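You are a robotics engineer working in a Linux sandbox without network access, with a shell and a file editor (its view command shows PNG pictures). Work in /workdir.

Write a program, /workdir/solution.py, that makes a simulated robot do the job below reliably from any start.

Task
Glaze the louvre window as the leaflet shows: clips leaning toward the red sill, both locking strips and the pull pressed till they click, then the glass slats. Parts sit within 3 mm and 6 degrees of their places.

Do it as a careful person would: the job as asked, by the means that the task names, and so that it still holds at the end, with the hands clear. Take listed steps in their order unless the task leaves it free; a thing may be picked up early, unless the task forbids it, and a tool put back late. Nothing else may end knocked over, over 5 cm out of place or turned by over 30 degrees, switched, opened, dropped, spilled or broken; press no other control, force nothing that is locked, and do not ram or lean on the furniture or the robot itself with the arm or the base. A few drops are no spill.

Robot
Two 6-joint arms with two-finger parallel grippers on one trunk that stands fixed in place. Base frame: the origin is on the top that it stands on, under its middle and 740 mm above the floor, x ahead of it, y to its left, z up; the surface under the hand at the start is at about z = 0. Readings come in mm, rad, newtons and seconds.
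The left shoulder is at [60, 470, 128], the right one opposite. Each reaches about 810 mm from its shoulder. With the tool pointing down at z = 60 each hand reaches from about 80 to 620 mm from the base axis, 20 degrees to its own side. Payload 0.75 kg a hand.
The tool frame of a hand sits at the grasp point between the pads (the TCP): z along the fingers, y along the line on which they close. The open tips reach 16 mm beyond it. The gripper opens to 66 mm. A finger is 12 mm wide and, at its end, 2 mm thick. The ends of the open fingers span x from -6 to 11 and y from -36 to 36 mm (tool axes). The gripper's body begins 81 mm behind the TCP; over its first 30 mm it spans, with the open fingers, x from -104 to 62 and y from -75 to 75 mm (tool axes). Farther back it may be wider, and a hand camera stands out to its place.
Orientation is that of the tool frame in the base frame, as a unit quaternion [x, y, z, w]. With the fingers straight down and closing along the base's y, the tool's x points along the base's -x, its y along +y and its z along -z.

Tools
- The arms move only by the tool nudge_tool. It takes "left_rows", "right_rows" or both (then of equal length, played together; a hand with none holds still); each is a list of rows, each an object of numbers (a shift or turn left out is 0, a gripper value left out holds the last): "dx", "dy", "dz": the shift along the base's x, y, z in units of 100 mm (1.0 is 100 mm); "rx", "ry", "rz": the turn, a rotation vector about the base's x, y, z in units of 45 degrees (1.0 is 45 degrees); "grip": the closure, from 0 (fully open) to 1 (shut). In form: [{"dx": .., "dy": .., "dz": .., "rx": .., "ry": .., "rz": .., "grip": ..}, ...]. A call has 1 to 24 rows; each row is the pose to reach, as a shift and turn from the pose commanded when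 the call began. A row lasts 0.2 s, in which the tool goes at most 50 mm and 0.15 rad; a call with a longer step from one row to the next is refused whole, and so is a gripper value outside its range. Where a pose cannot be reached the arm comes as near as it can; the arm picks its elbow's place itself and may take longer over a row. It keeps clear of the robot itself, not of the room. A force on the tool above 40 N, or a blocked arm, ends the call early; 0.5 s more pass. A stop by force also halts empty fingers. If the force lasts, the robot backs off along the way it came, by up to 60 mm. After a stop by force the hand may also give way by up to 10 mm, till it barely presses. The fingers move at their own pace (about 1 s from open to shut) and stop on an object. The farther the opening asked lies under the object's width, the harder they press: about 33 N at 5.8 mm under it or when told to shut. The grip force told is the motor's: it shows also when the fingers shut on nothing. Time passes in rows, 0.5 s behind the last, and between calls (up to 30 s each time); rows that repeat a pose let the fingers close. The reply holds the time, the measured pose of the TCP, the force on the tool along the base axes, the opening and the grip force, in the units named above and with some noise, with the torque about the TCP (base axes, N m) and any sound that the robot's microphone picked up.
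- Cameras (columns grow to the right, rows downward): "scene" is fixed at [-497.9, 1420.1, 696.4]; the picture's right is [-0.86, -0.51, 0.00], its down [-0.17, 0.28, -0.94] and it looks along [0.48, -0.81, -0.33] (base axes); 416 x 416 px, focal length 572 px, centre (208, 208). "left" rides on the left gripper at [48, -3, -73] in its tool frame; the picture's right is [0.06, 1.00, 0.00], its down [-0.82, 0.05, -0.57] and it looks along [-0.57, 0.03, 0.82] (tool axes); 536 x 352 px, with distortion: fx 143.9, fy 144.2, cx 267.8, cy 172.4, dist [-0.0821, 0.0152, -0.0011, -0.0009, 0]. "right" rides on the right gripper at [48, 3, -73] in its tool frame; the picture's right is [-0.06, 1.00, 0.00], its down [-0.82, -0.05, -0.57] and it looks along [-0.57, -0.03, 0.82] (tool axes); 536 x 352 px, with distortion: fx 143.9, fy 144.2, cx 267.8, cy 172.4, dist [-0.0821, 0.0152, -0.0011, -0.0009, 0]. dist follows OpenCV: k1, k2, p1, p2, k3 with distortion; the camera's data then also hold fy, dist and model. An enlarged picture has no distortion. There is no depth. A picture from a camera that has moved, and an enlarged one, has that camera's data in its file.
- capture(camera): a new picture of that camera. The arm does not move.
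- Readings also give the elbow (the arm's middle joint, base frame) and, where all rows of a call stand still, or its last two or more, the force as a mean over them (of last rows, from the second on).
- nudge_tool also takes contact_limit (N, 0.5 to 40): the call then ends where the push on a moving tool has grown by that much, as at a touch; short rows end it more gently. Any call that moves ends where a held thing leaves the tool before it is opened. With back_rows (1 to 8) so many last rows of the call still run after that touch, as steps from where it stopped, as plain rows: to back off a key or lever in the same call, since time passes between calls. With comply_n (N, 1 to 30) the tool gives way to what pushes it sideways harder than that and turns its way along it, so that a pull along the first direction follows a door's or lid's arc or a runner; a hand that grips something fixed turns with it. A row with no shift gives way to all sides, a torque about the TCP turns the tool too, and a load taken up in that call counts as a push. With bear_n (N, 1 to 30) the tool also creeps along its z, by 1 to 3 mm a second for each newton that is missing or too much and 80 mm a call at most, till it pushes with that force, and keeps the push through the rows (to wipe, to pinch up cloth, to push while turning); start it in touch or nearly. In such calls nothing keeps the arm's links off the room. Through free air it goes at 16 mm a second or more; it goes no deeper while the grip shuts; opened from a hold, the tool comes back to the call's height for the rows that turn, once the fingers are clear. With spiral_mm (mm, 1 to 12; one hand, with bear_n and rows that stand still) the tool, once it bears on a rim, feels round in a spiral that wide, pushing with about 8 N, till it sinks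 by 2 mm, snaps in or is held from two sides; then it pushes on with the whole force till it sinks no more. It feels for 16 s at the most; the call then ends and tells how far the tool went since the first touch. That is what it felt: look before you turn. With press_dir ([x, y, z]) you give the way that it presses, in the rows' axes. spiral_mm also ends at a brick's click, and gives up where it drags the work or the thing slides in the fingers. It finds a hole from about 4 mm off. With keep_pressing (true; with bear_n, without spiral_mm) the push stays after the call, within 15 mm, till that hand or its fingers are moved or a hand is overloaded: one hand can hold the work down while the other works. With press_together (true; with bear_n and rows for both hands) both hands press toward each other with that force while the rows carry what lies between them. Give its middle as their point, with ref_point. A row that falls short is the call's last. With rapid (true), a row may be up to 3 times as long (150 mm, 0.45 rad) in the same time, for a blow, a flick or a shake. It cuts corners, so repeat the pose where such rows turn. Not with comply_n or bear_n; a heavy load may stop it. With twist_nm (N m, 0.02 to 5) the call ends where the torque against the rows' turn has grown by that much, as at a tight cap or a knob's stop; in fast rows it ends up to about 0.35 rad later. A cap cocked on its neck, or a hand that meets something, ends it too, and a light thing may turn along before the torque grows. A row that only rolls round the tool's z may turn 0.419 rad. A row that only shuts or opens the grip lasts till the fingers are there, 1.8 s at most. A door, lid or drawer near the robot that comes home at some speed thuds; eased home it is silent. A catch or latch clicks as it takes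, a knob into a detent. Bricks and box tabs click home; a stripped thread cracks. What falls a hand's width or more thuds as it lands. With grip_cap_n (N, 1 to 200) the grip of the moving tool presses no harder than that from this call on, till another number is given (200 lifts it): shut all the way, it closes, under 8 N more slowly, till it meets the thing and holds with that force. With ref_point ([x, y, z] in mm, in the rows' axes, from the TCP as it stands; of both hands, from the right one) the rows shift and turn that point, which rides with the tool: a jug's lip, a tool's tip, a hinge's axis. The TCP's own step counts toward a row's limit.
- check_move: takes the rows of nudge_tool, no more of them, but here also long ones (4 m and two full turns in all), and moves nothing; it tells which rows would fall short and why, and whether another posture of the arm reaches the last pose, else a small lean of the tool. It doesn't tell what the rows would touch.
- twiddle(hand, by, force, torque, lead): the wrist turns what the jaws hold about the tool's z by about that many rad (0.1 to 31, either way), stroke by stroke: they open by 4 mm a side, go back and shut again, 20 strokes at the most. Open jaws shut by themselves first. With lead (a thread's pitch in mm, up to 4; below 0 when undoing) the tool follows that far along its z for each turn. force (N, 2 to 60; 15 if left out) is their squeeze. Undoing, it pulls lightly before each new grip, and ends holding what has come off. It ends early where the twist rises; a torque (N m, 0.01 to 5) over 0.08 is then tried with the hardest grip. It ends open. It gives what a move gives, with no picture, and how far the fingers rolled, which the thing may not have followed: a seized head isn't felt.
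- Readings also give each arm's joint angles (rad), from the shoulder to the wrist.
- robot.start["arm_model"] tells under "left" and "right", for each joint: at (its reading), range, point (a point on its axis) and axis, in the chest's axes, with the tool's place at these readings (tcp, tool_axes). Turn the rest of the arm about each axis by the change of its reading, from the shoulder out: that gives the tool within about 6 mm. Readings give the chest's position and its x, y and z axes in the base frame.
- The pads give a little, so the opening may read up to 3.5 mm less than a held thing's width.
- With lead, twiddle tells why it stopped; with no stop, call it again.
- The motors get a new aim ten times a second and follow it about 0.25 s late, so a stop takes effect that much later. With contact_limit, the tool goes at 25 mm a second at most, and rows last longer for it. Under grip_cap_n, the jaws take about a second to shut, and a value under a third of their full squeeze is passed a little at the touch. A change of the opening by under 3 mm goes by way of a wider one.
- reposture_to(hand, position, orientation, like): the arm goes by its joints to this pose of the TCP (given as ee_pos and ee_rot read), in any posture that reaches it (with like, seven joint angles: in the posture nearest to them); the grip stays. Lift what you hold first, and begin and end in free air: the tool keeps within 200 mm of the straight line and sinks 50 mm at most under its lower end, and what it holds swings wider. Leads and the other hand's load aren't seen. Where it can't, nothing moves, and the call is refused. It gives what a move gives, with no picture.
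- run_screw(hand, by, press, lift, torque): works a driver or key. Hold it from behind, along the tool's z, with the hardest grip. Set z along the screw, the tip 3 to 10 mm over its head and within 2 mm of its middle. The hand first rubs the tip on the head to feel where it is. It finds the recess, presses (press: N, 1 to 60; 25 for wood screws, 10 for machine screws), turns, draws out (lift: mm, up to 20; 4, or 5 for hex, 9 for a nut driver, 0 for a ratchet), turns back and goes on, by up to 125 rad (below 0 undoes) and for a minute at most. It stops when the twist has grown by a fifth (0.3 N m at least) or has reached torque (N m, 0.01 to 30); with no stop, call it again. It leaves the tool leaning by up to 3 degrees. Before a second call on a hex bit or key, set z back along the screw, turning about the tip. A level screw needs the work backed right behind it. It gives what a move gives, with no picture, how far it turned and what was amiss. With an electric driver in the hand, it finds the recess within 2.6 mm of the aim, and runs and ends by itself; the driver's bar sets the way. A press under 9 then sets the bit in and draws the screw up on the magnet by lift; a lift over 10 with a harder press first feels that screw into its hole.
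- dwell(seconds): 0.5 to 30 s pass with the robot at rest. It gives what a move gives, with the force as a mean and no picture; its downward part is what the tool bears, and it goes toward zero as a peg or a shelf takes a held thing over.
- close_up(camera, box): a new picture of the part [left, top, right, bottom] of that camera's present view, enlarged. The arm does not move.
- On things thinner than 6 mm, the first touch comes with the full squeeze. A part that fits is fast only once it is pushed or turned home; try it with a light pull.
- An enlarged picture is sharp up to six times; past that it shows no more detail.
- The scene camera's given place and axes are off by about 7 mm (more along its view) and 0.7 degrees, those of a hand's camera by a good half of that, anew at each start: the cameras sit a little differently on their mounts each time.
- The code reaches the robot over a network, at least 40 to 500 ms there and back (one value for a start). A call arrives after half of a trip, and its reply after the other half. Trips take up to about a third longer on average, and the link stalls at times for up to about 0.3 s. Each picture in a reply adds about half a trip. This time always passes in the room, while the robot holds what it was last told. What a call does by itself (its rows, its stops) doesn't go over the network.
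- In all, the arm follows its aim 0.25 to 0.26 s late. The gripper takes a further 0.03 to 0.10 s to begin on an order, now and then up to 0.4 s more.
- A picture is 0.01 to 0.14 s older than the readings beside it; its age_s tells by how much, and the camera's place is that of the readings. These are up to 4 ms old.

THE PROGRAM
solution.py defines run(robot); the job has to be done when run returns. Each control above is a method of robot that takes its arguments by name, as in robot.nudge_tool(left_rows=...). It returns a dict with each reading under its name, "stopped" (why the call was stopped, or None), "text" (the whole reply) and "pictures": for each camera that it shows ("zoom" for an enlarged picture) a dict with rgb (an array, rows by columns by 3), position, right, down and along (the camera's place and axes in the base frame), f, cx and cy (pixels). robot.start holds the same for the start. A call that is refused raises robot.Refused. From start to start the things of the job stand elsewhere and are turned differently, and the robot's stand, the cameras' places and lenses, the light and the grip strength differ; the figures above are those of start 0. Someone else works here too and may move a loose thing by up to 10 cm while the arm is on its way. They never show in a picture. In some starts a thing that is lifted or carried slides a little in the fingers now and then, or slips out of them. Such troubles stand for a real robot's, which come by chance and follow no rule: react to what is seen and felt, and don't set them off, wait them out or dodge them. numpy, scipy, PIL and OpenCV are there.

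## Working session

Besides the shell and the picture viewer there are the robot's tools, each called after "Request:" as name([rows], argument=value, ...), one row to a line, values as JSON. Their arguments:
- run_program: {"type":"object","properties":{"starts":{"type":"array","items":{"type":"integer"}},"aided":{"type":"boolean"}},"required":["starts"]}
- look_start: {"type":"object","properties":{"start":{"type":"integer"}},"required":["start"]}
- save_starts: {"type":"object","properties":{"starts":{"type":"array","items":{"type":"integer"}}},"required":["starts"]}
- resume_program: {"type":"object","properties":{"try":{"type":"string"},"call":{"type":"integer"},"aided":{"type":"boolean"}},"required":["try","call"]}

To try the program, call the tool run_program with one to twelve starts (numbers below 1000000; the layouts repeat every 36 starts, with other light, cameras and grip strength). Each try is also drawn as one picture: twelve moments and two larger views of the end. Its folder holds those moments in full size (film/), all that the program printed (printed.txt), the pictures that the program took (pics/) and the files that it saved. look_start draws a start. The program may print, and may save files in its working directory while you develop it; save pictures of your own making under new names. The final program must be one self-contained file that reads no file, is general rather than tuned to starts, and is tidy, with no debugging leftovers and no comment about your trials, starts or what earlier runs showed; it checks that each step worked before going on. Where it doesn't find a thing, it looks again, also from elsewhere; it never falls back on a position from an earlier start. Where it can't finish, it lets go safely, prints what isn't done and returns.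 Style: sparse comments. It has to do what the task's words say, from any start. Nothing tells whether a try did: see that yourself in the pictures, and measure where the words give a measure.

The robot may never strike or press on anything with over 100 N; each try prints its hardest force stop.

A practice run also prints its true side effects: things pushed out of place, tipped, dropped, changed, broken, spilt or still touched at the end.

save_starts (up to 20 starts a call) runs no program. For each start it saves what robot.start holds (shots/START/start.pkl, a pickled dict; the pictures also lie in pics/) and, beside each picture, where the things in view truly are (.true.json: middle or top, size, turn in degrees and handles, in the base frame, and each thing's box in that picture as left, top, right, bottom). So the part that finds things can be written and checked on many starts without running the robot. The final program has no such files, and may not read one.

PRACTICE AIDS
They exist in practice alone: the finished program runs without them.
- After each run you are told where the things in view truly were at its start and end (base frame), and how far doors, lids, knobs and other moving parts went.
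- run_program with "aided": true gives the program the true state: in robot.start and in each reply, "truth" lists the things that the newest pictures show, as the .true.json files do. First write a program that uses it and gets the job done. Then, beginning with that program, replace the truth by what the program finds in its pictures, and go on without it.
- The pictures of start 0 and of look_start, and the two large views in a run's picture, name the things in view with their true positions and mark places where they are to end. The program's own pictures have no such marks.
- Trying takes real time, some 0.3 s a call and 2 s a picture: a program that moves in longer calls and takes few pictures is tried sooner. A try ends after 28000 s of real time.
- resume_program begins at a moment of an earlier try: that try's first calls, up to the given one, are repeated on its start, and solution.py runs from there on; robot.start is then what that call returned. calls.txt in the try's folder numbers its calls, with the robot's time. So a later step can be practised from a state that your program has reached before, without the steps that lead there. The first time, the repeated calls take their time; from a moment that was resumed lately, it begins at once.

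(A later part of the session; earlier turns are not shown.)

View /workdir/runs/048_start253/film.png

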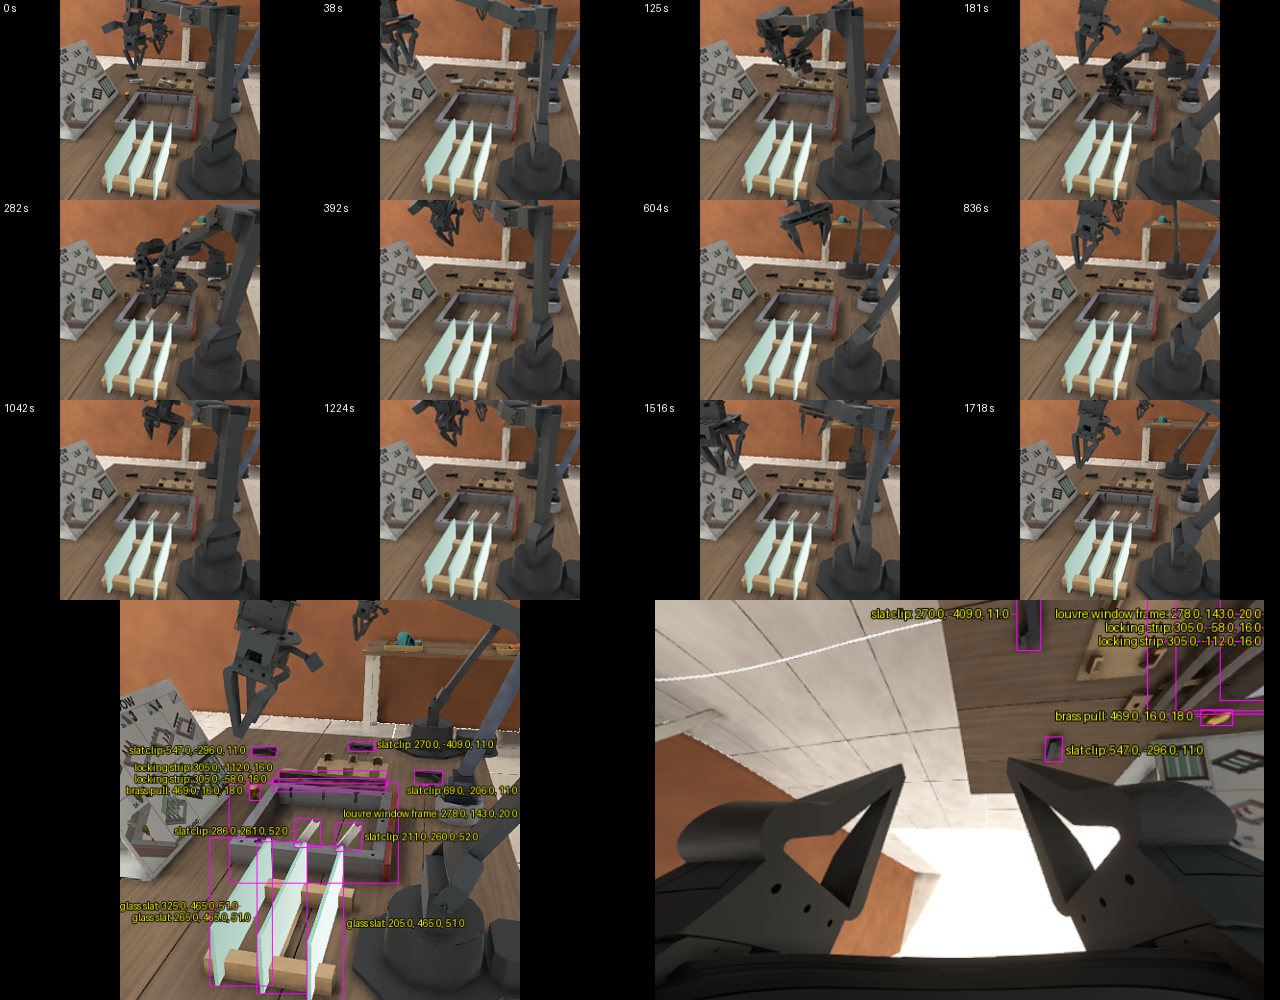

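```bash
cd /workdir; ls runs/048_start253/pics | wc -l; awk '{printf "%s:%s:%s ", $1,$2,substr($4,1,5)} END{print ""}' runs/048_start253/calls.txt | cut -c1-6000
```

```text
600
1:0.9:repos 2:2.0:repos 3:4.8:nudge 4:5.1:close 5:7.8:nudge 6:8.2:close 7:11.5:nudge 8:11.9:close 9:14.2:nudge 10:14.5:close 11:18.0:nudge 12:18.4:close 13:23.7:nudge 14:26.2:nudge 15:26.6:close 16:31.2:nudge 17:31.6:close 18:34.4:nudge 19:34.7:close 20:38.0:nudge 21:38.4:close 22:41.6:nudge 23:42.1:close 24:45.6:nudge 25:46.0:close 26:51.3:nudge 27:53.8:nudge 28:54.2:close 29:83.2:nudge 30:86.7:nudge 31:87.1:close 32:91.4:nudge 33:91.8:close 34:95.8:nudge 35:96.2:close 36:98.1:nudge 37:99.8:nudge 38:102.1:nudge 39:103.4:nudge 40:104.9:nudge 41:107.6:nudge 42:108.0:close 43:114.2:nudge 44:119.2:nudge 45:119.6:close 46:125.2:nudge 47:126.9:nudge 48:127.3:close 49:129.3:nudge 50:131.0:nudge 51:133.3:nudge 52:135.0:nudge 53:136.5:nudge 54:139.0:nudge 55:144.8:nudge 56:145.2:close 57:150.0:nudge 58:150.3:close 59:152.9:nudge 60:158.8:nudge 61:160.1:nudge 62:160.6:close 63:161.1:close 64:163.4:nudge 65:164.6:nudge 66:167.0:nudge 67:169.9:nudge 68:171.1:nudge 69:172.6:nudge 70:174.7:nudge 71:175.1:close 72:175.7:close 73:181.2:nudge 74:187.1:nudge 75:187.5:close 76:191.6:nudge 77:192.0:close 78:198.1:nudge 79:198.5:close 80:200.4:nudge 81:202.1:nudge 82:204.4:nudge 83:206.0:nudge 84:208.8:nudge 85:209.2:close 86:212.9:nudge 87:213.2:close 88:217.8:nudge 89:218.2:close 90:219.9:nudge 91:221.6:nudge 92:224.0:nudge 93:225.5:nudge 94:227.1:nudge 95:229.5:nudge 96:234.0:nudge 97:234.4:close 98:239.8:nudge 99:243.9:nudge 100:244.3:close 101:247.0:nudge 102:252.4:nudge 103:252.8:close 104:253.4:close 105:259.9:nudge 106:263.2:nudge 107:263.6:close 108:264.1:close 109:266.0:nudge 110:267.3:nudge 111:268.6:nudge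 112:270.7:nudge 113:274.0:nudge 114:277.7:nudge 115:281.8:nudge 116:283.5:nudge 117:289.5:nudge 118:290.6:nudge 119:291.0:close 120:291.5:close 121:293.8:nudge 122:295.1:nudge 123:297.3:nudge 124:300.6:nudge 125:303.5:nudge 126:304.7:nudge 127:306.2:nudge 128:308.3:nudge 129:308.7:close 130:309.3:close 131:314.9:nudge 132:317.0:nudge 133:322.9:nudge 134:328.6:nudge 135:332.5:nudge 136:332.8:close 137:336.6:nudge 138:337.1:close 139:342.0:nudge 140:342.5:close 141:344.2:nudge 142:345.9:nudge 143:348.0:nudge 144:349.9:nudge 145:352.5:nudge 146:357.5:nudge 147:358.6:repos 148:359.7:repos 149:361.6:dwell 150:363.1:nudge 151:365.4:nudge 152:365.7:close 153:371.2:nudge 154:371.6:close 155:377.1:nudge 156:379.0:nudge 157:381.7:nudge 158:382.1:close 159:385.0:nudge 160:385.4:close 161:388.7:nudge 162:389.1:close 163:392.2:nudge 164:392.5:close 165:396.0:nudge 166:396.4:close 167:401.8:nudge 168:404.3:nudge 169:404.7:close 170:409.4:nudge 171:409.7:close 172:412.7:nudge 173:413.1:close 174:416.3:nudge 175:416.7:close 176:419.9:nudge 177:420.3:close 178:423.8:nudge 179:424.1:close 180:429.4:nudge 181:431.9:nudge 182:432.4:close 183:435.1:dwell 184:437.5:nudge 185:442.8:nudge 186:445.5:nudge 187:445.9:close 188:448.9:nudge 189:449.3:close 190:452.5:nudge 191:452.9:close 192:456.0:nudge 193:456.4:close 194:459.9:nudge 195:460.4:close 196:465.8:nudge 197:468.1:nudge 198:468.4:close 199:473.1:nudge 200:473.5:close 201:476.2:nudge 202:476.6:close 203:479.9:nudge 204:480.2:close 205:483.4:nudge 206:483.8:close 207:487.2:nudge 208:487.6:close 209:492.9:nudge 210:495.4:nudge 211:495.8:close 212:498.4:dwell 213:500.8:nudge 214:506.1:nudge 215:508.9:nudge 216:509.3:close 217:512.2:nudge 218:512.6:close 219:515.9:nudge 220:516.3:close 221:519.6:nudge 222:520.0:close 223:523.5:nudge 224:523.9:close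 225:529.5:nudge 226:531.8:nudge 227:532.2:close 228:536.6:nudge 229:537.0:close 230:540.1:nudge 231:540.4:close 232:543.8:nudge 233:544.2:close 234:547.6:nudge 235:548.0:close 236:551.3:nudge 237:551.7:close 238:557.2:nudge 239:559.5:nudge 240:559.9:close 241:562.4:dwell 242:564.8:nudge 243:570.1:nudge 244:573.0:nudge 245:573.4:close 246:576.5:nudge 247:576.9:close 248:580.2:nudge 249:580.6:close 250:583.9:nudge 251:584.3:close 252:587.8:nudge 253:588.2:close 254:593.6:nudge 255:596.1:nudge 256:596.4:close 257:601.1:nudge 258:601.5:close 259:604.4:nudge 260:604.8:close 261:608.1:nudge 262:608.5:close 263:611.8:nudge 264:612.2:close 265:615.5:nudge 266:615.9:close 267:621.8:nudge 268:624.2:nudge 269:624.5:close 270:627.2:dwell 271:629.5:nudge 272:634.8:nudge 273:637.8:nudge 274:638.2:close 275:641.1:nudge 276:641.5:close 277:644.8:nudge 278:645.2:close 279:648.4:nudge 280:648.8:close 281:652.1:nudge 282:652.6:close 283:657.9:nudge 284:660.3:nudge 285:660.7:close 286:665.2:nudge 287:665.6:close 288:668.5:nudge 289:668.8:close 290:672.1:nudge 291:672.5:close 292:675.6:nudge 293:676.0:close 294:679.6:nudge 295:679.9:close 296:685.2:nudge 297:687.7:nudge 298:688.1:close 299:690.9:dwell 300:693.1:nudge 301:698.5:nudge 302:701.4:nudge 303:701.8:close 304:704.7:nudge 305:705.0:close 306:708.4:nudge 307:708.8:close 308:712.1:nudge 309:712.4:close 310:716.0:nudge 311:716.4:close 312:721.9:nudge 313:724.2:nudge 314:724.6:close 315:729.3:nudge 316:729.7:close 317:732.6:nudge 318:733.0:close 319:736.3:nudge 320:736.7:close 321:739.8:nudge 322:740.2:close 323:743.7:nudge 324:744.1:close 325:749.4:nudge 326:751.8:nudge 327:752.2:close 328:754.9:dwell 329:757.3:nudge 330:762.6:nudge 331:765.3:nudge 332:765.7:close 333:768.6:nudge 334:769.0:close 335:772.3:nudge 336:772.7:close 337:775.8:nudge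 338:776.3:close 339:779.8:nudge 340:780.1:close 341:785.5:nudge 342:788.0:nudge 343:788.4:close 344:792.9:nudge 345:793.3:close 346:796.2:nudge 347:796.5:close 348:799.8:nudge 349:800.3:close 350:803.5:nudge 351:803.9:close 352:807.4:nudge 353:807.9:close 354:813.5:nudge 355:815.8:nudge 356:816.2:close 357:818.9:dwell 358:821.1:nudge 359:826.5:nudge 360:829.3:nudge 361:829.7:close 362:832.6:nudge 363:832.9:close 364:836.2:nudge 365:836.6:close 366:839.9:nudge 367:840.2:close 368:843.7:nudge 369:844.1:close 370:849.5:nudge 371:852.0:nudge 372:852.3:close 373:857.0:nudge 374:857.4:close 375:860.3:nudge 376:860.7:close 377:863.9:nudge 378:864.3:close 379:867.6:nudge 380:868.1:close 381:871.6:nudge 382:872.1:close 383:877.6:nudge 384:879.9:nudge 385:880
```

```bash
cd /workdir && cat src/h_job.py
```

```text
# ---------------------------------------------------------------- looking about

# Eye, target and roll of the left camera for a look round; the right one mirrors them.
SURVEY = (((320, 220, 410), (330, 50), 0), ((190, 70, 400), (360, 0), 60), ((330, 160, 370), (340, -10), -140),
          ((370, 320, 410), (540, 250), -30), ((200, 330, 400), (150, 200), -60), ((360, 500, 400), (380, 470), 0))
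UNSEEN = [(Solid([box((100, 480), (-300, 650), (0, 110)), box((480, 850), (-250, 450), (0, 270))]), shift())]
LOOSE_FITS = (PULL.solid, SLAT.solid)


class Part:
    def __init__(self, kind, T):
        self.kind, self.T, self.home, self.place, self.tries = kind, T, T, None, 0

    def corners(self, grow):
        return box(*zip(self.kind.solid.low - grow, self.kind.solid.high + grow), self.T)

    def points(self):
        return apply(self.T, self.kind.balls[:, :3])


class Scene:
    """What is known to be on the table, and the looks that tell it."""

    def __init__(self, robot):
        self.rig = Rig(robot)
        self.arms = self.rig.arms
        self.parts, self.furniture, self.spots, self.carried = [], [], [], None
        self.frame_lost = self.frame_fresh = False

    def fitted(self, *but):
        """The parts that are in, in the frame's axes."""
        return [(part.kind.solid, PLACES[part.place][1] @ part.kind.seat) for part in self.parts
                if part.place is not None and part not in but]

    def surroundings(self, *but):
        return self.furniture + [(part.kind.solid, part.T) for part in self.parts
                                 if part.place is None and part not in but and part is not self.carried]

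    def bodies(self, *but):
        window = [(FRAME, np.eye(4))] + self.fitted(*but)
        return [(solid, self.rig.frame @ T) for solid, T in window] + self.surroundings(*but)

    def window(self, *but):
        """The frame as one solid with its clips and strips."""
        return joined([(FRAME, np.eye(4))] + [body for body in self.fitted(*but) if body[0] not in LOOSE_FITS])

    def screens(self, frame, *but):
        """What may hide that solid, if the frame is here."""
        return [(solid, frame @ T) for solid, T in self.fitted(*but) if solid in LOOSE_FITS] + self.surroundings(*but)

    def park(self, arm, clear_of=None):
        """Move an arm aside, also from a posture that the other is to take."""
        for turn in (.1, .8, 1.5):
            q = arm.rest(turn)
            if clear_of is None or ball_gap(*arm.balls(q), *arm.other.balls(clear_of)) > 70:
                break
        if abs(arm.q - q).max() > .1:
            try:
                arm.go(q, self.bodies())
            except Trouble:
                arm.other.go(arm.other.rest(.8), self.bodies())
                arm.go(q, self.bodies())

    def look_round(self, bodies, jitter=0):
        left, right = self.arms
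        shots = []
        for arm, stops in ((right, SURVEY[3:]), (left, SURVEY), (right, SURVEY[:3])):
            for eye, target, roll in stops:
                mirror = np.array([1, arm.side, 1])
                eye = (eye + RNG.uniform(-jitter, jitter, 3) * (1, 1, 0)) * mirror
                try:
                    arm.go(arm.facing(eye, np.r_[target, 0] * mirror, roll * arm.side), bodies, OPEN)
                except Trouble:
                    continue
                shots.append(self.rig.snap(arm))
        return shots

    def take_stock(self):
        """Calibrate, and find the frame, the leaflet, the holders and the parts."""
        rig, shots = self.rig, []
        for arm in self.arms:
            arm.sync()
        for jitter in (0, 30, 50):
            shots = self.look_round(UNSEEN, jitter) + shots[:12]
            try:
                rig.calibrate(shots)
                break
            except SETBACKS:
                if jitter == 50:
                    raise
        for shot in shots:
            shot.place()
        score, T = spot_leaflet(shots, self.bodies())
        if score > 1:
            self.furniture.append((LEAFLET, T))
        score, T = spot_holder(TRAY, shots, self.bodies())
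        if score > .3:
            rig.doubt(8, 3, T, 1)
            for shot in best_shots(shots, TRAY, T, self.bodies(), 7):
                rig.sight(shot, TRAY, self.bodies())
            for shot in shots:
                shot.place()
            self.furniture.append((TRAY, rig.marks[1]))
        chart = Chart(shots, 6)
        self.spots = chart.xy[chart.table(130) > 0]
        self.list_parts(shots)
        for solid, least in ((SLAT_RACK, .15), (PULL_RACK, .25), (STRIP_RACK, .1)):
            score, T = spot_holder(solid, shots, self.bodies())
            LOG('   holder', nameof(solid), '%.2f' % score, T[:2, 3].round())
            if score > least:
                self.furniture.append((solid, T))

    def list_parts(self, shots, kinds=(SLAT, STRIP, PULL, WHITE, BLACK), near=None):
        """Add the parts that are still missing and show in these shots."""
        for kind in kinds:
            while sum(part.kind is kind for part in self.parts) < sum(wanted is kind for wanted, _ in PLACES):
                T = find_part(kind, shots, self.bodies(), near)
                if T is None:
                    break
                self.parts.append(Part(kind, T))

    def face(self, arm, points, distance, dislike, *but):
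        """Bring a camera to where it sees these points, from a direction that is not disliked."""
        for last in (False, False, True):
            try:
                return arm.go(arm.viewpoint(points, distance, self.bodies(), dislike, self.bodies(*but)), self.bodies(), OPEN)
            except Trouble:
                if last:
                    raise

    def view(self, arm, points, distance, dislike, part=None, window=None):
        self.face(arm, points, distance, dislike, part)
        return self.rig.snap(arm, points if window is None else window)

    def two_views(self, part, points, distance, window):
        arm = min(self.arms, key=lambda arm: abs(norm(shoulder(arm.side) - points.mean(0)) - 350)
                  + 300 * (arm.side * points[:, 1].mean() < -100))
        self.park(arm.other)
        length = part.T[:3, np.argmax(part.kind.solid.high - part.kind.solid.low)] * part.kind.long
        first = self.view(arm, points, distance, lambda toward: 3 * abs(toward[:, 2] - .9) + 2 * abs(toward @ length),
                          part, window)
        before = unit(first.camera[:3, 3] - points.mean(0))
        return [first, self.view(arm, points, distance, lambda toward: 2 * abs(toward[:, 2] - .85)
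                                 + 4 * abs(toward @ before - .72) + 2 * abs(toward @ length), part, window)]

    def search(self, part):
        """Look for a part about where it was last."""
        near = apply(part.T, part.kind.centre) * (1, 1, 0)
        self.parts.remove(part)
        points = near + lathe(((130, 10), (50, 10)), 8)
        self.list_parts(self.two_views(part, points, 320, near + lathe(((230, 0),), 8)), [part.kind], near)

    def locate(self, part):
        """Measure a loose part from close by, and let it rest on what is under it."""
        kind = part.kind
        for _ in range(2):
            shots = self.two_views(part, part.points(), 130 + kind.solid.radius, part.corners(22))
            T, quality = seek(kind, shots, part.T, self.bodies(part))
            LOG('   seek', kind.name, '%.2f' % quality, apply(T, kind.solid.middle).round(1), 'tilt %.0f' % np.degrees(np.arccos(T[2, 2])), 'low %.1f' % apply(T, kind.solid.corners)[:, 2].min(), 'pic', len(PICS)); [keep('seek %.2f' % quality, shot, [(kind.solid, T)]) for shot in shots]
            if quality > GOOD_FIT:
                drops = np.arange(-3 if kind.long else -9, 10.1, .5)
                points = apply(shift(z=drops) @ T, kind.solid.at[::3])
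                free = (points[..., 2].min(1) > 0) & (clearance(points, 0, self.bodies(part)) > -1)
                part.T = shift(z=drops[free.argmax()] if free.any() and not free[0] else 0) @ T
                return
            if quality < WEAK_FIT:
                break
        self.search(part)
        raise Trouble(f'the {kind.name} is not where it was')

    def sight(self, shots, part):
        """Match these pictures to the frame, the last one first; the part may be in the way."""
        rig, window, seen = self.rig, self.window(part), False
        for doubt in (.7, 3):
            rig.doubt(doubt, doubt / 3)
            for shot in shots[::-1]:
                screens = self.screens(rig.frame, part) + [(part.kind.solid, part.T)]
                seen = rig.sight(shot, window, screens, least=WEAK_FIT if seen else SIGHTED)
            if seen:
                break
        for shot in shots:
            shot.place()
        self.frame_lost = not seen
        if not seen:
            raise Trouble('the frame is not where it was')
        return seen

    def regain_frame(self, shots):
        """Find the frame in these pictures after it has moved."""
        rig, window, best = self.rig, self.window(), (0, None)
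        roughs = rig.frame, spot_frame(shots)[1]
        for (x, y), rough in product(((0, 0), (-13, 0), (13, 0), (0, -13), (0, 13), (-26, 0), (26, 0)), roughs):
            guess = rough @ shift(x, y)
            T, quality, _ = fit(window, guess, shots, spread((4, 4, .1), (.02, .02, 1.5)), guess, spread(.8, .2),
                                bodies=self.screens(guess), starts=100)
            LOG('   regain %.2f' % quality, x, y, D6(rig.frame, T))
            best = max(best, (quality, T), key=lambda found: found[0])
            if quality > .68:
                break
        if best[0] < SIGHTED:
            raise Trouble('the frame was not made out')
        rig.doubt(2, .7, shift(*best[1][:2, 3]) @ spin(2, np.arctan2(best[1][1, 0], best[1][0, 0])))
        for shot in shots:
            rig.sight(shot, window, self.screens(rig.frame))
        self.frame_lost, self.frame_fresh = False, True
```

```bash
cd /workdir && cat src/i_job.py
```

```text
# ---------------------------------------------------------------- handling parts

ATTEMPTS, GRIP_TRIES = 22, 3
RACK_DEPTH = 28  # of the grooves in which the slats stand


def squared(kind, grip, planned):
    """The grip after the pads have centred the part and turned its faces to theirs."""
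    centre, closing = apply(grip @ inv(planned), PAD), planned[1, :3]
    if kind.spine:
        closing = unit(closing - kind.spine[0][:3, 2] * (closing @ kind.spine[0][:3, 2]))
    turn = twist(np.r_[0, 0, 0, np.cross(grip[:3, :3] @ closing, (0, 1, 0))])
    return shift(centre[0], 0, centre[2]) @ turn @ shift(*-centre) @ grip


class Job(Scene):
    """Picks the parts up, passes them from hand to hand and sets them in."""

    def __init__(self, robot):
        super().__init__(robot)
        self.failures = 0  # tries at going on with the present grip
        self.failed, self.sides = [], []  # for the present place: grips that did not work, sides that it was watched from

    @property
    def holder(self):
        return next((arm for arm in self.arms if arm.held), None)

    @property
    def locked(self):
        """Whether a click has been heard for each strip and pull that is in."""
        return self.rig.clicks >= sum(bool(part.kind.buttons) for part in self.parts if part.place is not None)

    def approach(self, arm, part, grip, opening):
        """Go to a standoff and measure the part from there; a long one also from beside it."""
        kind, shots, bodies, tool = part.kind, [], self.bodies(), part.T @ inv(grip)
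        lanes = tool @ np.array([shift(0, np.linspace(aside, 0, 8), -kind.standoff - back)
                                 for back in (0, 10, 20, 35) for aside in (-60, 60, -35, 35, -20, 20)])
        room = np.minimum(arm.room(arm.solve(lanes), bodies, opening).min(1), 8)
        if kind.long and room.max() > 5:
            arm.go(arm.solve(lanes[room.argmax(), 0]), bodies, opening)
            shots.append(self.rig.snap(arm, part.corners(8)))
            arm.way_out = lanes[room.argmax(), 0]
            arm.glide(lanes[room.argmax(), -1], step=10)
        else:
            arm.go(arm.solve(lanes[0, -1]), bodies, opening)
        shots.append(self.rig.snap(arm, part.corners(8)))
        for doubt in (kind.doubt(3, {SLAT: .6, STRIP: 1.5}.get(kind, 3)), kind.doubt(6, 5)):
            T, quality, _ = fit(kind.solid, part.T, shots, doubt, loose=spread(.15, .05) if kind.long else None,
                                bodies=self.bodies(part), starts=100)
            unmoved = kind is SLAT and kind.apart(T, part.T) < 6  # its edges hardly show against another slat
            if quality > (WEAK_FIT if unmoved else FAIR_FIT if part is self.carried else GOOD_FIT):
                part.T = T
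                return
        raise Trouble(f'the {kind.name} is not where it was')

    def take(self, arm, part, grip, width, opening):
        self.failed.append(grip)
        self.approach(arm, part, grip, opening)
        self.grasp(arm, part, grip, width)
        self.failed.pop()

    def grasp(self, arm, part, grip, width):
        """Move in from the standoff and shut the fingers on the part."""
        def miss(back):
            return norm(apply(inv(tool) @ arm.tool(), PAD) - PAD + (0, 0, back))

        name, tool = part.kind.name, part.T @ inv(grip)
        arm.way_out, opening = tool @ shift(z=(inv(tool) @ arm.tool())[2, 3]), arm.width
        arm.glide(tool @ shift(z=-24), step=8)
        if miss(24) < 9:
            arm.settle(tool @ shift(z=-15), PAD, (opening - width) / 8, 3)
        if miss(15) < 6:
            arm.glide(tool, step=3, free=False)
        if 2.5 < miss(0) < 8:
            arm.glide(tool @ shift(z=1), free=False)
        if miss(0) > 4:
            raise Trouble(f'the fingers met something at the {name}')
        held = squared(part.kind, inv(arm.tool()) @ part.T, grip)
        arm.fingers(0)
        LOG('   width %.1f of %.1f' % (arm.width, width))
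        if not max(part.kind.widths.min() * .6 - 1, 2) < arm.width < width + 2.5:
            arm.fingers(opening)
            raise Trouble(f'the fingers did not close on the {name}')
        arm.held, arm.planned, arm.way_out, self.carried, self.failures = (part.kind, held), grip, None, part, 0

    def check_grip(self, arm, shots):
        """Measure how the part sits in the hand."""
        (kind, grip), part, tool = arm.held, self.carried, arm.tool()
        loose = spread(.15, .05) if len(shots) > 1 else None
        for doubt in (spread((2, 1, 2), (1, 2.5, 1)), spread((5, 1.5, 5), (3, 9, 3))):
            T, quality, _ = fit(kind.solid, tool @ squared(kind, grip, arm.planned), shots, doubt, tool @ shift(*PAD), loose,
                                bodies=self.bodies(), starts=100)
            if quality > GOOD_FIT:
                arm.held, part.T = (kind, inv(tool) @ T), T
                if kind is STRIP and upside_down(T, shots, self.bodies()):
                    arm.held, arm.planned = (kind, inv(tool) @ T @ OVER), arm.planned @ OVER
                    raise Trouble('the strip is upside down')
                return quality
        raise Trouble(f'the {kind.name} is not made out in the hand')

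    def glance(self, arm):
        """Check the grip with the hand's own camera, which sees a long part only edge on."""
        part = self.carried
        part.T = arm.tool() @ arm.held[1]
        if arm.width < min(part.kind.widths) / 2 or not part.kind.pinched(arm.held[1], arm.width):
            raise Trouble(f'the {part.kind.name} has slipped')
        if not part.kind.long:
            self.check_grip(arm, [self.rig.snap(arm, part.corners(8))])

    def examine(self, arm):
        """Find the grip anew with both cameras; the part may have slid or swivelled between the pads."""
        def fitted(guess):
            T, quality, _ = fit(kind.solid, guess, shots, spread((5, 1.5, 5), (2, 6, 2)), tool @ shift(*PAD), spread(.7, .2),
                                bodies=self.bodies(), starts=100)
            return quality * kind.pinched(inv(tool) @ T, arm.width), T

        def best(guesses):
            return max(map(fitted, guesses), key=lambda found: found[0])

        (kind, grip), part = arm.held, self.carried
        part.T = arm.tool() @ grip
        side, reach = arm.tool()[:3, 1], 110 + kind.solid.radius
        shots = [self.view(arm.other, part.points(), reach, lambda toward: -2 * abs(toward @ side), part, part.corners(40)),
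                 self.rig.snap(arm, part.corners(40))]
        tool = arm.tool()
        quality, T = best(tool @ shift(*PAD) @ ry([0, -12, 12, -25, 25, -45, 45]) @ shift(*-PAD) @ grip)
        if quality < CLEAR_FIT:
            quality, T = best([T] + [guess for guess, _ in cover_search(kind, shots, tool @ grip, self.bodies(), grip[1, :3])])
        LOG('   examine %.2f' % quality, D6(part.T, T), 'pic', len(PICS)); [keep('examine %.2f' % quality, shot, [(part.kind.solid, T)]) for shot in shots]
        if quality < GOOD_FIT:
            raise Trouble(f'the {kind.name} is not made out in the hand')
        part.T = kind.nearest(T, part.T)
        arm.held = kind, inv(tool) @ part.T

    def pick(self, plan):
        """Take up the handiest loose part of the plan's kind."""
        def loose():
            return [part for part in self.parts if part.kind is plan.kind and part.place is None]

        if not loose():
            for arm in self.arms:
                self.park(arm)
            self.list_parts(self.look_round(self.bodies(), 30))
        if not loose():
            raise Trouble(f'no {plan.kind.name} is in sight')
        part = min(loose(), key=lambda part: min(plan.first(part.T, self.bodies(part))[0], 30) + 6 * part.tries)
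        part.tries += 1
        self.locate(part)
        cost, *choice = plan.first(part.T, self.bodies(part))
        LOG('   plan %.1f' % cost, *([choice[0].name, apply(inv(choice[1]), PAD).round(), inv(choice[1])[:3, 2], *choice[2:]] if choice else []))
        arm, grip, width, opening = choice or snatching(self.arms, part.kind, part.T, self.bodies(part), self.failed)
        self.park(arm.other, arm.solve(part.T @ inv(grip)))
        self.take(arm, part, grip, width, opening)
        part.home = part.T
        x, y, z = part.T[:3, 2] * np.sign(part.T[2, 2]) * 70 * (part.kind is SLAT)  # a slat slides out of its groove
        arm.way_out = shift(x, y, max(z, 50)) @ arm.tool()
        arm.back_off()
        if cost == np.inf and part.kind is not SLAT:
            self.lay_down(arm, back=False)
            part.tries = -1
            raise Trouble(f'the {part.kind.name} had to be moved into the open')
        self.glance(arm)

    def hand_over(self, giver, grip, width):
        taker, part = giver.other, self.carried
        self.failures += 1
        give = meeting(giver, grip, width, self.bodies())
        self.park(taker, give)
        giver.go(give, self.bodies())
        self.glance(giver)
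        if part.kind is SLAT:  # its weight may have swivelled it
            self.examine(giver)
        self.take(taker, part, grip, width, width + PICK_PLAY)
        self.release(giver, part.kind.standoff)
        self.park(giver)
        self.glance(taker)

    def release(self, arm, back):
        arm.held, arm.way_out = None, arm.tool() @ shift(z=-back)
        arm.fingers(arm.width + PLACE_PLAY + 1)
        arm.back_off()

    def bring(self, plan):
        """Pass the carried part between the hands till one can set it in; gives the turn in which it goes in."""
        plan.leeway = 3
        for done in range(4):
            arm, options = self.holder, []
            while len(options) < 3 and all(cost > len(options) * HANDOVER_COST + 1.5 for cost, _ in options):
                (cost,), (choice,) = plan.onward(arm, arm.held[1][None], np.array([arm.width + 1]), len(options))
                options.append((cost + (3 * done * len(options) if options else 2 * self.failures), choice))
            hops = np.argmin([cost for cost, _ in options])
            cost, choice = options[hops]
            LOG('   bring', arm.name, np.array([c for c, _ in options]))
            if cost == np.inf or self.failures >= GRIP_TRIES and plan.kind is not SLAT:
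                break
            if not hops:
                return choice
            self.hand_over(arm, *choice)
        self.failed.append(self.holder.planned)
        self.lay_down(self.holder)
        raise Trouble(f'the {plan.kind.name} was not held so that it could go in')

    def watch(self, arm, part, goal):
        """Put the free camera where it sees the part and its place from the side, and not as it did lately."""
        def dislike(toward):
            return (3 * abs(toward[:, 2] - .6) + 2.5 * abs(toward @ across)
                    + sum(2 * ramp(toward @ side, .7, 1) for side in self.sides[-3:]))

        kind, holder = part.kind, arm.other
        part.T = holder.tool() @ holder.held[1]
        tips = apply(goal @ shift(z=kind.travel), kind.tips)
        points = np.r_[part.points()[::2], np.resize(tips, (20, 3)) + RNG.normal(size=(20, 3)) * (3, 3, 0) + (0, 0, 3)]
        across = unit(tips[0] - tips[1]) if kind.long else unit(holder.eye() - tips[0])
        self.face(arm, points, 110 + kind.solid.radius, dislike)
        self.sides.append(unit(arm.eye() - points.mean(0)))

    def insert(self, arm, k, turn):
        """Set the carried part into its place and press it home."""
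        rig, part, (kind, place) = self.rig, self.carried, PLACES[k]
        hover = kind.aloft if kind is SLAT else kind.travel + 10  # a slat may have slid far in the fingers
        low, high = kind.solid.low - 12, kind.solid.high + (12, 12, hover + 11)

        def above(up, change=np.eye(4)):
            return rig.frame @ place @ shift(z=up) @ change @ turn @ inv(arm.held[1])

        def offsets():
            """How far each tip still is from its seat."""
            return apply(inv(rig.frame @ place) @ arm.tool() @ arm.held[1] @ inv(turn), kind.tips) - kind.tips

        def heights():
            return offsets()[:, 2]

        def look():
            """Measure the frame and the grip with both cameras; tells whether they were seen clearly."""
            part.T = arm.tool() @ arm.held[1]
            shots = [rig.snap(each, box(*zip(low, high), rig.frame @ place)) for each in (arm.other, arm)]
            frame, grip = self.sight(shots, part), self.check_grip(arm, shots)
            LOG('   tips', offsets().round(1).tolist())
            return frame > SIGHTED and grip > CLEAR_FIT

        def take_aim():
            """Look from the side, and from another one too if that view is not clear."""
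            with suppress(Trouble):
                self.watch(arm.other, part, rig.frame @ place)
                if look():
                    return
            self.watch(arm.other, part, rig.frame @ place)
            look()

        def clicked():
            return bool(kind.buttons) and rig.clicks > clicks

        def enter(attempt):
            """Get the tips in; tells whether they are."""
            if kind is SLAT:
                self.enter_slat(arm, above, (-1) ** attempt, (0, 2, -2, -3.5, 3.5)[attempt])
                look()
                return heights().max() < kind.travel - 6
            self.enter_pegs(arm, above, heights, kind.travel, apply(arm.held[1] @ inv(turn), kind.tips))
            for reach in (7, 10, None) if kind is STRIP else ():
                if not clicked():
                    look()
                if clicked() or not reach or not heights().min() < kind.travel - 3 < heights().max():
                    break
                self.swing(arm, above, kind.tips[heights().argmin()], reach)
            return clicked() or heights().max() < kind.travel - (3 if kind is STRIP else 1.5)

        self.failures += 1
        self.park(arm.other, arm.solve(above(kind.aloft)))
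        arm.go(arm.solve(above(kind.aloft)), self.bodies())
        part.T, clicks = arm.tool() @ arm.held[1], rig.clicks
        if not self.frame_fresh:
            self.sight([rig.snap(arm)], part)
        arm.way_out, self.frame_fresh = above(kind.aloft), False
        arm.glide(above(min(hover + 20, kind.aloft)), above(hover), step=9)
        for attempt in range(5):
            take_aim()
            if kind is STRIP and overreach(arm.held[1]) > 3:
                raise Trouble('the fingers reach too far round the strip')
            if enter(attempt):
                for depth in (3,) if kind is STRIP else (3, 7):
                    if not (clicked() if kind.buttons else heights().mean() < (3 if kind is SLAT else 1.5)):
                        arm.glide(above(-depth, shift(*offsets().mean(0)[:2])), step=2.5, free=False)
                        LOG('   heights', heights())
                if clicked() or heights().mean() < 4:
                    arm.glide(arm.tool(), free=False)
                    part.T, part.place, self.carried = arm.tool() @ arm.held[1], k, None
                    return self.release(arm, kind.standoff - 10)
            arm.glide(shift(*(rig.frame @ place)[:3, 2] * (kind.travel + 10 - heights().min())) @ arm.tool(), free=False)
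        self.frame_lost = True
        raise Trouble(f'the {kind.name} does not go in')

    @staticmethod
    def enter_pegs(arm, above, heights, travel, tips):
        """Lower the tips into their holes; where they land on the rim, feel round for them."""
        arm.glide(above(travel + 6), step=2)
        arm.settle(above(travel + 2.5), tips, 1, 3)
        arm.glide(above(travel - 5), step=1.5, free=False)
        LOG('   heights', heights())
        for radius in (1.8, 3, 4.2):
            if heights().mean() > travel - 2.2:
                ring = apply(rz(np.linspace(0, 360, round(6 + 2 * radius)) + 90 * radius), (radius, 0, 0))
                arm.glide(*above(travel - 5, pose(p=ring)), above(travel - 5), step=9, free=False)
                LOG('   wiggled', heights())

    @staticmethod
    def swing(arm, above, peg, reach):
        """Swing a strip about the peg that is in, so that the other drops in too."""
        turns = spin(2, np.array([1, -1, 0]) * reach / (2 * PEG_Y))
        arm.glide(*above(2, shift(*peg) @ turns @ shift(*-peg)), step=1.2, free=False)

    @staticmethod
    def enter_slat(arm, above, end, aside):
        """Dip one corner into its clip, slide it against the web, then lower the other; each sways to find its groove."""
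        share = np.linspace(0, 1, 17)[1:]
        sway = np.sin(4 * np.pi * share)
        arm.glide(above(78, dipped(end, -5, DIP, aside)))
        arm.settle(above(72, dipped(end, -5, DIP, aside)), PAD, 1.2, 2)
        arm.glide(*above(72 - 12 * share, dipped(end, -5, DIP, aside + 2.5 * sway)),
                  *above(55, dipped(end, np.array([-5, 3]), DIP, aside)),
                  *above(55, dipped(end, 2.5, DIP - 3.5 * share, aside, sway)), above(54), step=2.5, free=False)

    def press(self, part, button):
        """Press on a fitted part with the shut fingers, harder and harder till it clicks."""
        n, clicks = 500, self.rig.clicks
        lean, (way, roll) = RNG.uniform(0, 40, n), RNG.uniform(0, 360, (2, n))
        tools = self.rig.frame @ PLACES[part.place][1] @ shift(*button) @ rz(way) @ ry(180 + lean) @ rz(roll) @ shift(*-FINGERTIP)
        rows = shift(z=np.array([0, 30, 70])) @ tools[:, None]
        costs = np.array([rate(arm, rows, np.zeros(n), self.bodies(part), 0) + (lean / 25) ** 2
                          + .3 * abs(arm.solve(tools) - arm.q).max(1) for arm in self.arms])
        if costs.min() == np.inf:
            return
        arm, (tool, _, lifted) = self.arms[costs.argmin() // n], rows[costs.argmin() % n]
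        self.park(arm.other, arm.solve(lifted))
        arm.go(arm.solve(lifted), self.bodies(), 0)
        arm.way_out = lifted
        arm.glide(shift(z=15) @ tool, step=8)
        arm.settle(shift(z=7) @ tool, FINGERTIP, 2, 2)
        for depth in range(2, 24, 3):
            arm.glide(shift(z=-depth) @ tool, step=2.5, free=False)
            if self.rig.clicks > clicks or arm.push > 20:
                break
        arm.back_off()

    def lock(self):
        """Press the strips and the pull, the latest first, while a click is missing."""
        for part in sorted((part for part in self.parts if part.place is not None), key=lambda part: -part.place):
            for button in part.kind.buttons:
                if not self.locked:
                    self.press(part, button)

    def inspect(self, part, arms=()):
        """See that the part sits in its place, first from where these arms are; else it counts as loose."""
        kind, place = PLACES[part.place]
        for _ in range(3):
            shots = [self.rig.snap(arm, part.corners(30)) for arm in arms] or [
                self.view(arm, part.points(), 130 + kind.solid.radius, lambda toward: 3 * abs(toward[:, 2] - .75),
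                          part, part.corners(30)) for arm in self.arms]
            self.sight(shots, part)
            goal = kind.nearest(self.rig.frame @ place @ kind.seat, part.T)
            T, quality, _ = fit(kind.solid, goal, shots, kind.doubt(2, 2), loose=spread(.15, .05), bodies=self.bodies(part))
            off, arms = norm(apply(T, kind.solid.middle) - apply(goal, kind.solid.middle)), ()
            LOG('END', part.place, '%.2f off %.1f apart %.1f turned %.1f' % (quality, off, kind.apart(T, goal), angle(T, goal)), D6(goal, T), self.rig.clicks, 'pic', len(PICS)); [keep('end %.2f' % quality, shot, [(kind.solid, T)]) for shot in shots]
            if quality > FAIR_FIT and off < 3 and kind.apart(T, goal) < 6:
                return
        if not (kind.buttons and self.locked):
            part.T, part.place, part.tries = T, None, -9
            raise Trouble(f'the {kind.name} does not sit in its place')

    def lay_down(self, arm, back=True):
        """Put the part on a free spot of the table; a long one rather back where it came from."""
        (kind, grip), part, n = arm.held, self.carried, 4000
        upright = twist(RNG.normal(size=(n, 6)) * (0, 0, 0, .4, .4, 0)) @ DOWN @ grip
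        lying = rz(RNG.uniform(0, 360, n)) @ np.where(RNG.random((n, 1, 1)) < .5, part.home, upright)
        lying[:, :3, 3] = 0
        lying[:, :2, 3] = RNG.choice(self.spots, n) - apply(lying, kind.centre)[:, :2]
        lying[:, 2, 3] = 2 - apply(lying, kind.solid.corners)[..., 2].min(1)
        gap = clearance(apply(lying, kind.balls[:, :3]) * (1, 1, 0), 35, self.bodies() + FIXTURES, -999)
        x, y, z = apply(lying, kind.centre).T
        reach = np.hypot(x - shoulder(arm.side)[0], y - shoulder(arm.side)[1])
        cost = z / 4 + abs(reach - 390) / 80 + abs(y) / 250 - gap / 10 + np.where(gap > -15, 0, np.inf)
        best = np.argsort(cost)[:400]
        lying, cost = lying[best], cost[best]
        if kind.long and back:
            lying, cost = np.r_[shift(z=1) @ part.home @ kind.turns, lying], np.r_[np.full(len(kind.turns), -50), cost]
        tools = lying @ inv(grip)
        rows = np.stack([tools, shift(z=70) @ tools, tools @ shift(z=10 - kind.standoff)], 1)
        cost += rate(arm, rows, np.full(len(rows), round(arm.width + PLACE_PLAY)), self.bodies(), -1)
        if cost.min() == np.inf:
            raise Trouble(f'there is no room to lay the {kind.name} down')
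        tool, lifted, _ = rows[cost.argmin()]
        self.park(arm.other, arm.solve(lifted))
        arm.go(arm.solve(lifted), self.bodies())
        with suppress(Trouble):  # it may touch down early
            if kind is SLAT:
                rack = max(tool @ grip @ kind.turns, key=lambda T: T[2, 2])
                self.enter_slat(arm, lambda up, change=np.eye(4): rack @ shift(z=up - kind.travel + RACK_DEPTH) @ change
                                @ inv(rack) @ tool, 1, 0)
            arm.glide(tool, free=False)
        part.T, self.carried = arm.tool() @ grip, None
        self.release(arm, kind.standoff - 10)

    def recover(self):
        """Get the hands clear and learn what is held and where the frame is."""
        self.rig.call('dwell', seconds=1)
        for arm in sorted(self.arms, key=lambda arm: arm.held is not None):
            if arm.held and arm.width < 2:
                self.carried.T, arm.held = arm.tool() @ arm.held[1], None
                with suppress(Trouble):
                    arm.fingers(8)
            arm.back_off()
        if self.carried and not self.holder:
            dropped, self.carried = self.carried, None
            self.search(dropped)
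        if self.frame_lost:
            arm = self.holder.other if self.holder else self.arms[0]
            self.park(arm.other)
            points = apply(self.rig.frame, lathe(((220, 40), (100, 40)), 8))
            self.regain_frame([self.view(arm, points, 380, lambda toward: 4 * abs(toward[:, 2] - .9) + toward @ side)
                               for side in apply(rz([0, 120, 240]), (1, 0, 0))])
        if self.holder:
            self.regain_grip(self.holder)

    def regain_grip(self, arm):
        """Learn how the part sits in the hand; failing that, lay it down to take it anew."""
        try:
            self.examine(arm)
        except Trouble:
            (kind, grip), self.failures = arm.held, self.failures + 1
            if kind is SLAT or self.failures < GRIP_TRIES and kind.pinched(grip, arm.width):
                raise
            self.lay_down(arm, back=False)

    def fill(self, k):
        """Bring a part into the k-th place, trying again after any trouble."""
        def plan():
            return Plan(self.arms, kind, self.rig.frame @ place, self.bodies(), self.failed)

        (kind, place), self.failed, self.sides = PLACES[k], [], []
        for attempt in range(ATTEMPTS):
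            try:
                if attempt:
                    self.recover()
                for part in self.parts:
                    if part.place == k:
                        self.lock()
                        return self.inspect(part)
                if not self.carried:
                    self.pick(plan())
                turn = self.bring(plan())
                arm, part = self.holder, self.carried
                self.insert(arm, k, turn)
                watching = (arm.other, arm) if self.locked else ()
                self.lock()
                return self.inspect(part, watching)
            except SETBACKS:
                if attempt == ATTEMPTS - 1:
                    raise

    def finish(self):
        """Lay down what is still held and move both hands away."""
        steps = [arm.back_off for arm in self.arms] + [lambda: self.holder and self.lay_down(self.holder)]
        for step in steps + [lambda arm=arm: self.park(arm) for arm in self.arms]:
            try:
                step()
            except SETBACKS as trouble:
                print(trouble)


def run(robot):
    job, done = Job(robot), 0
    try:
        job.take_stock()
        for done in range(len(PLACES)):
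            job.fill(done)
        print('The window is glazed.' if job.locked else 'All parts are in, but not every click was heard.')
    except SETBACKS as trouble:
        print(f'Stopped: {trouble}. Not fitted:', ', '.join(kind.name for kind, _ in PLACES[done:]))
    job.finish()
```

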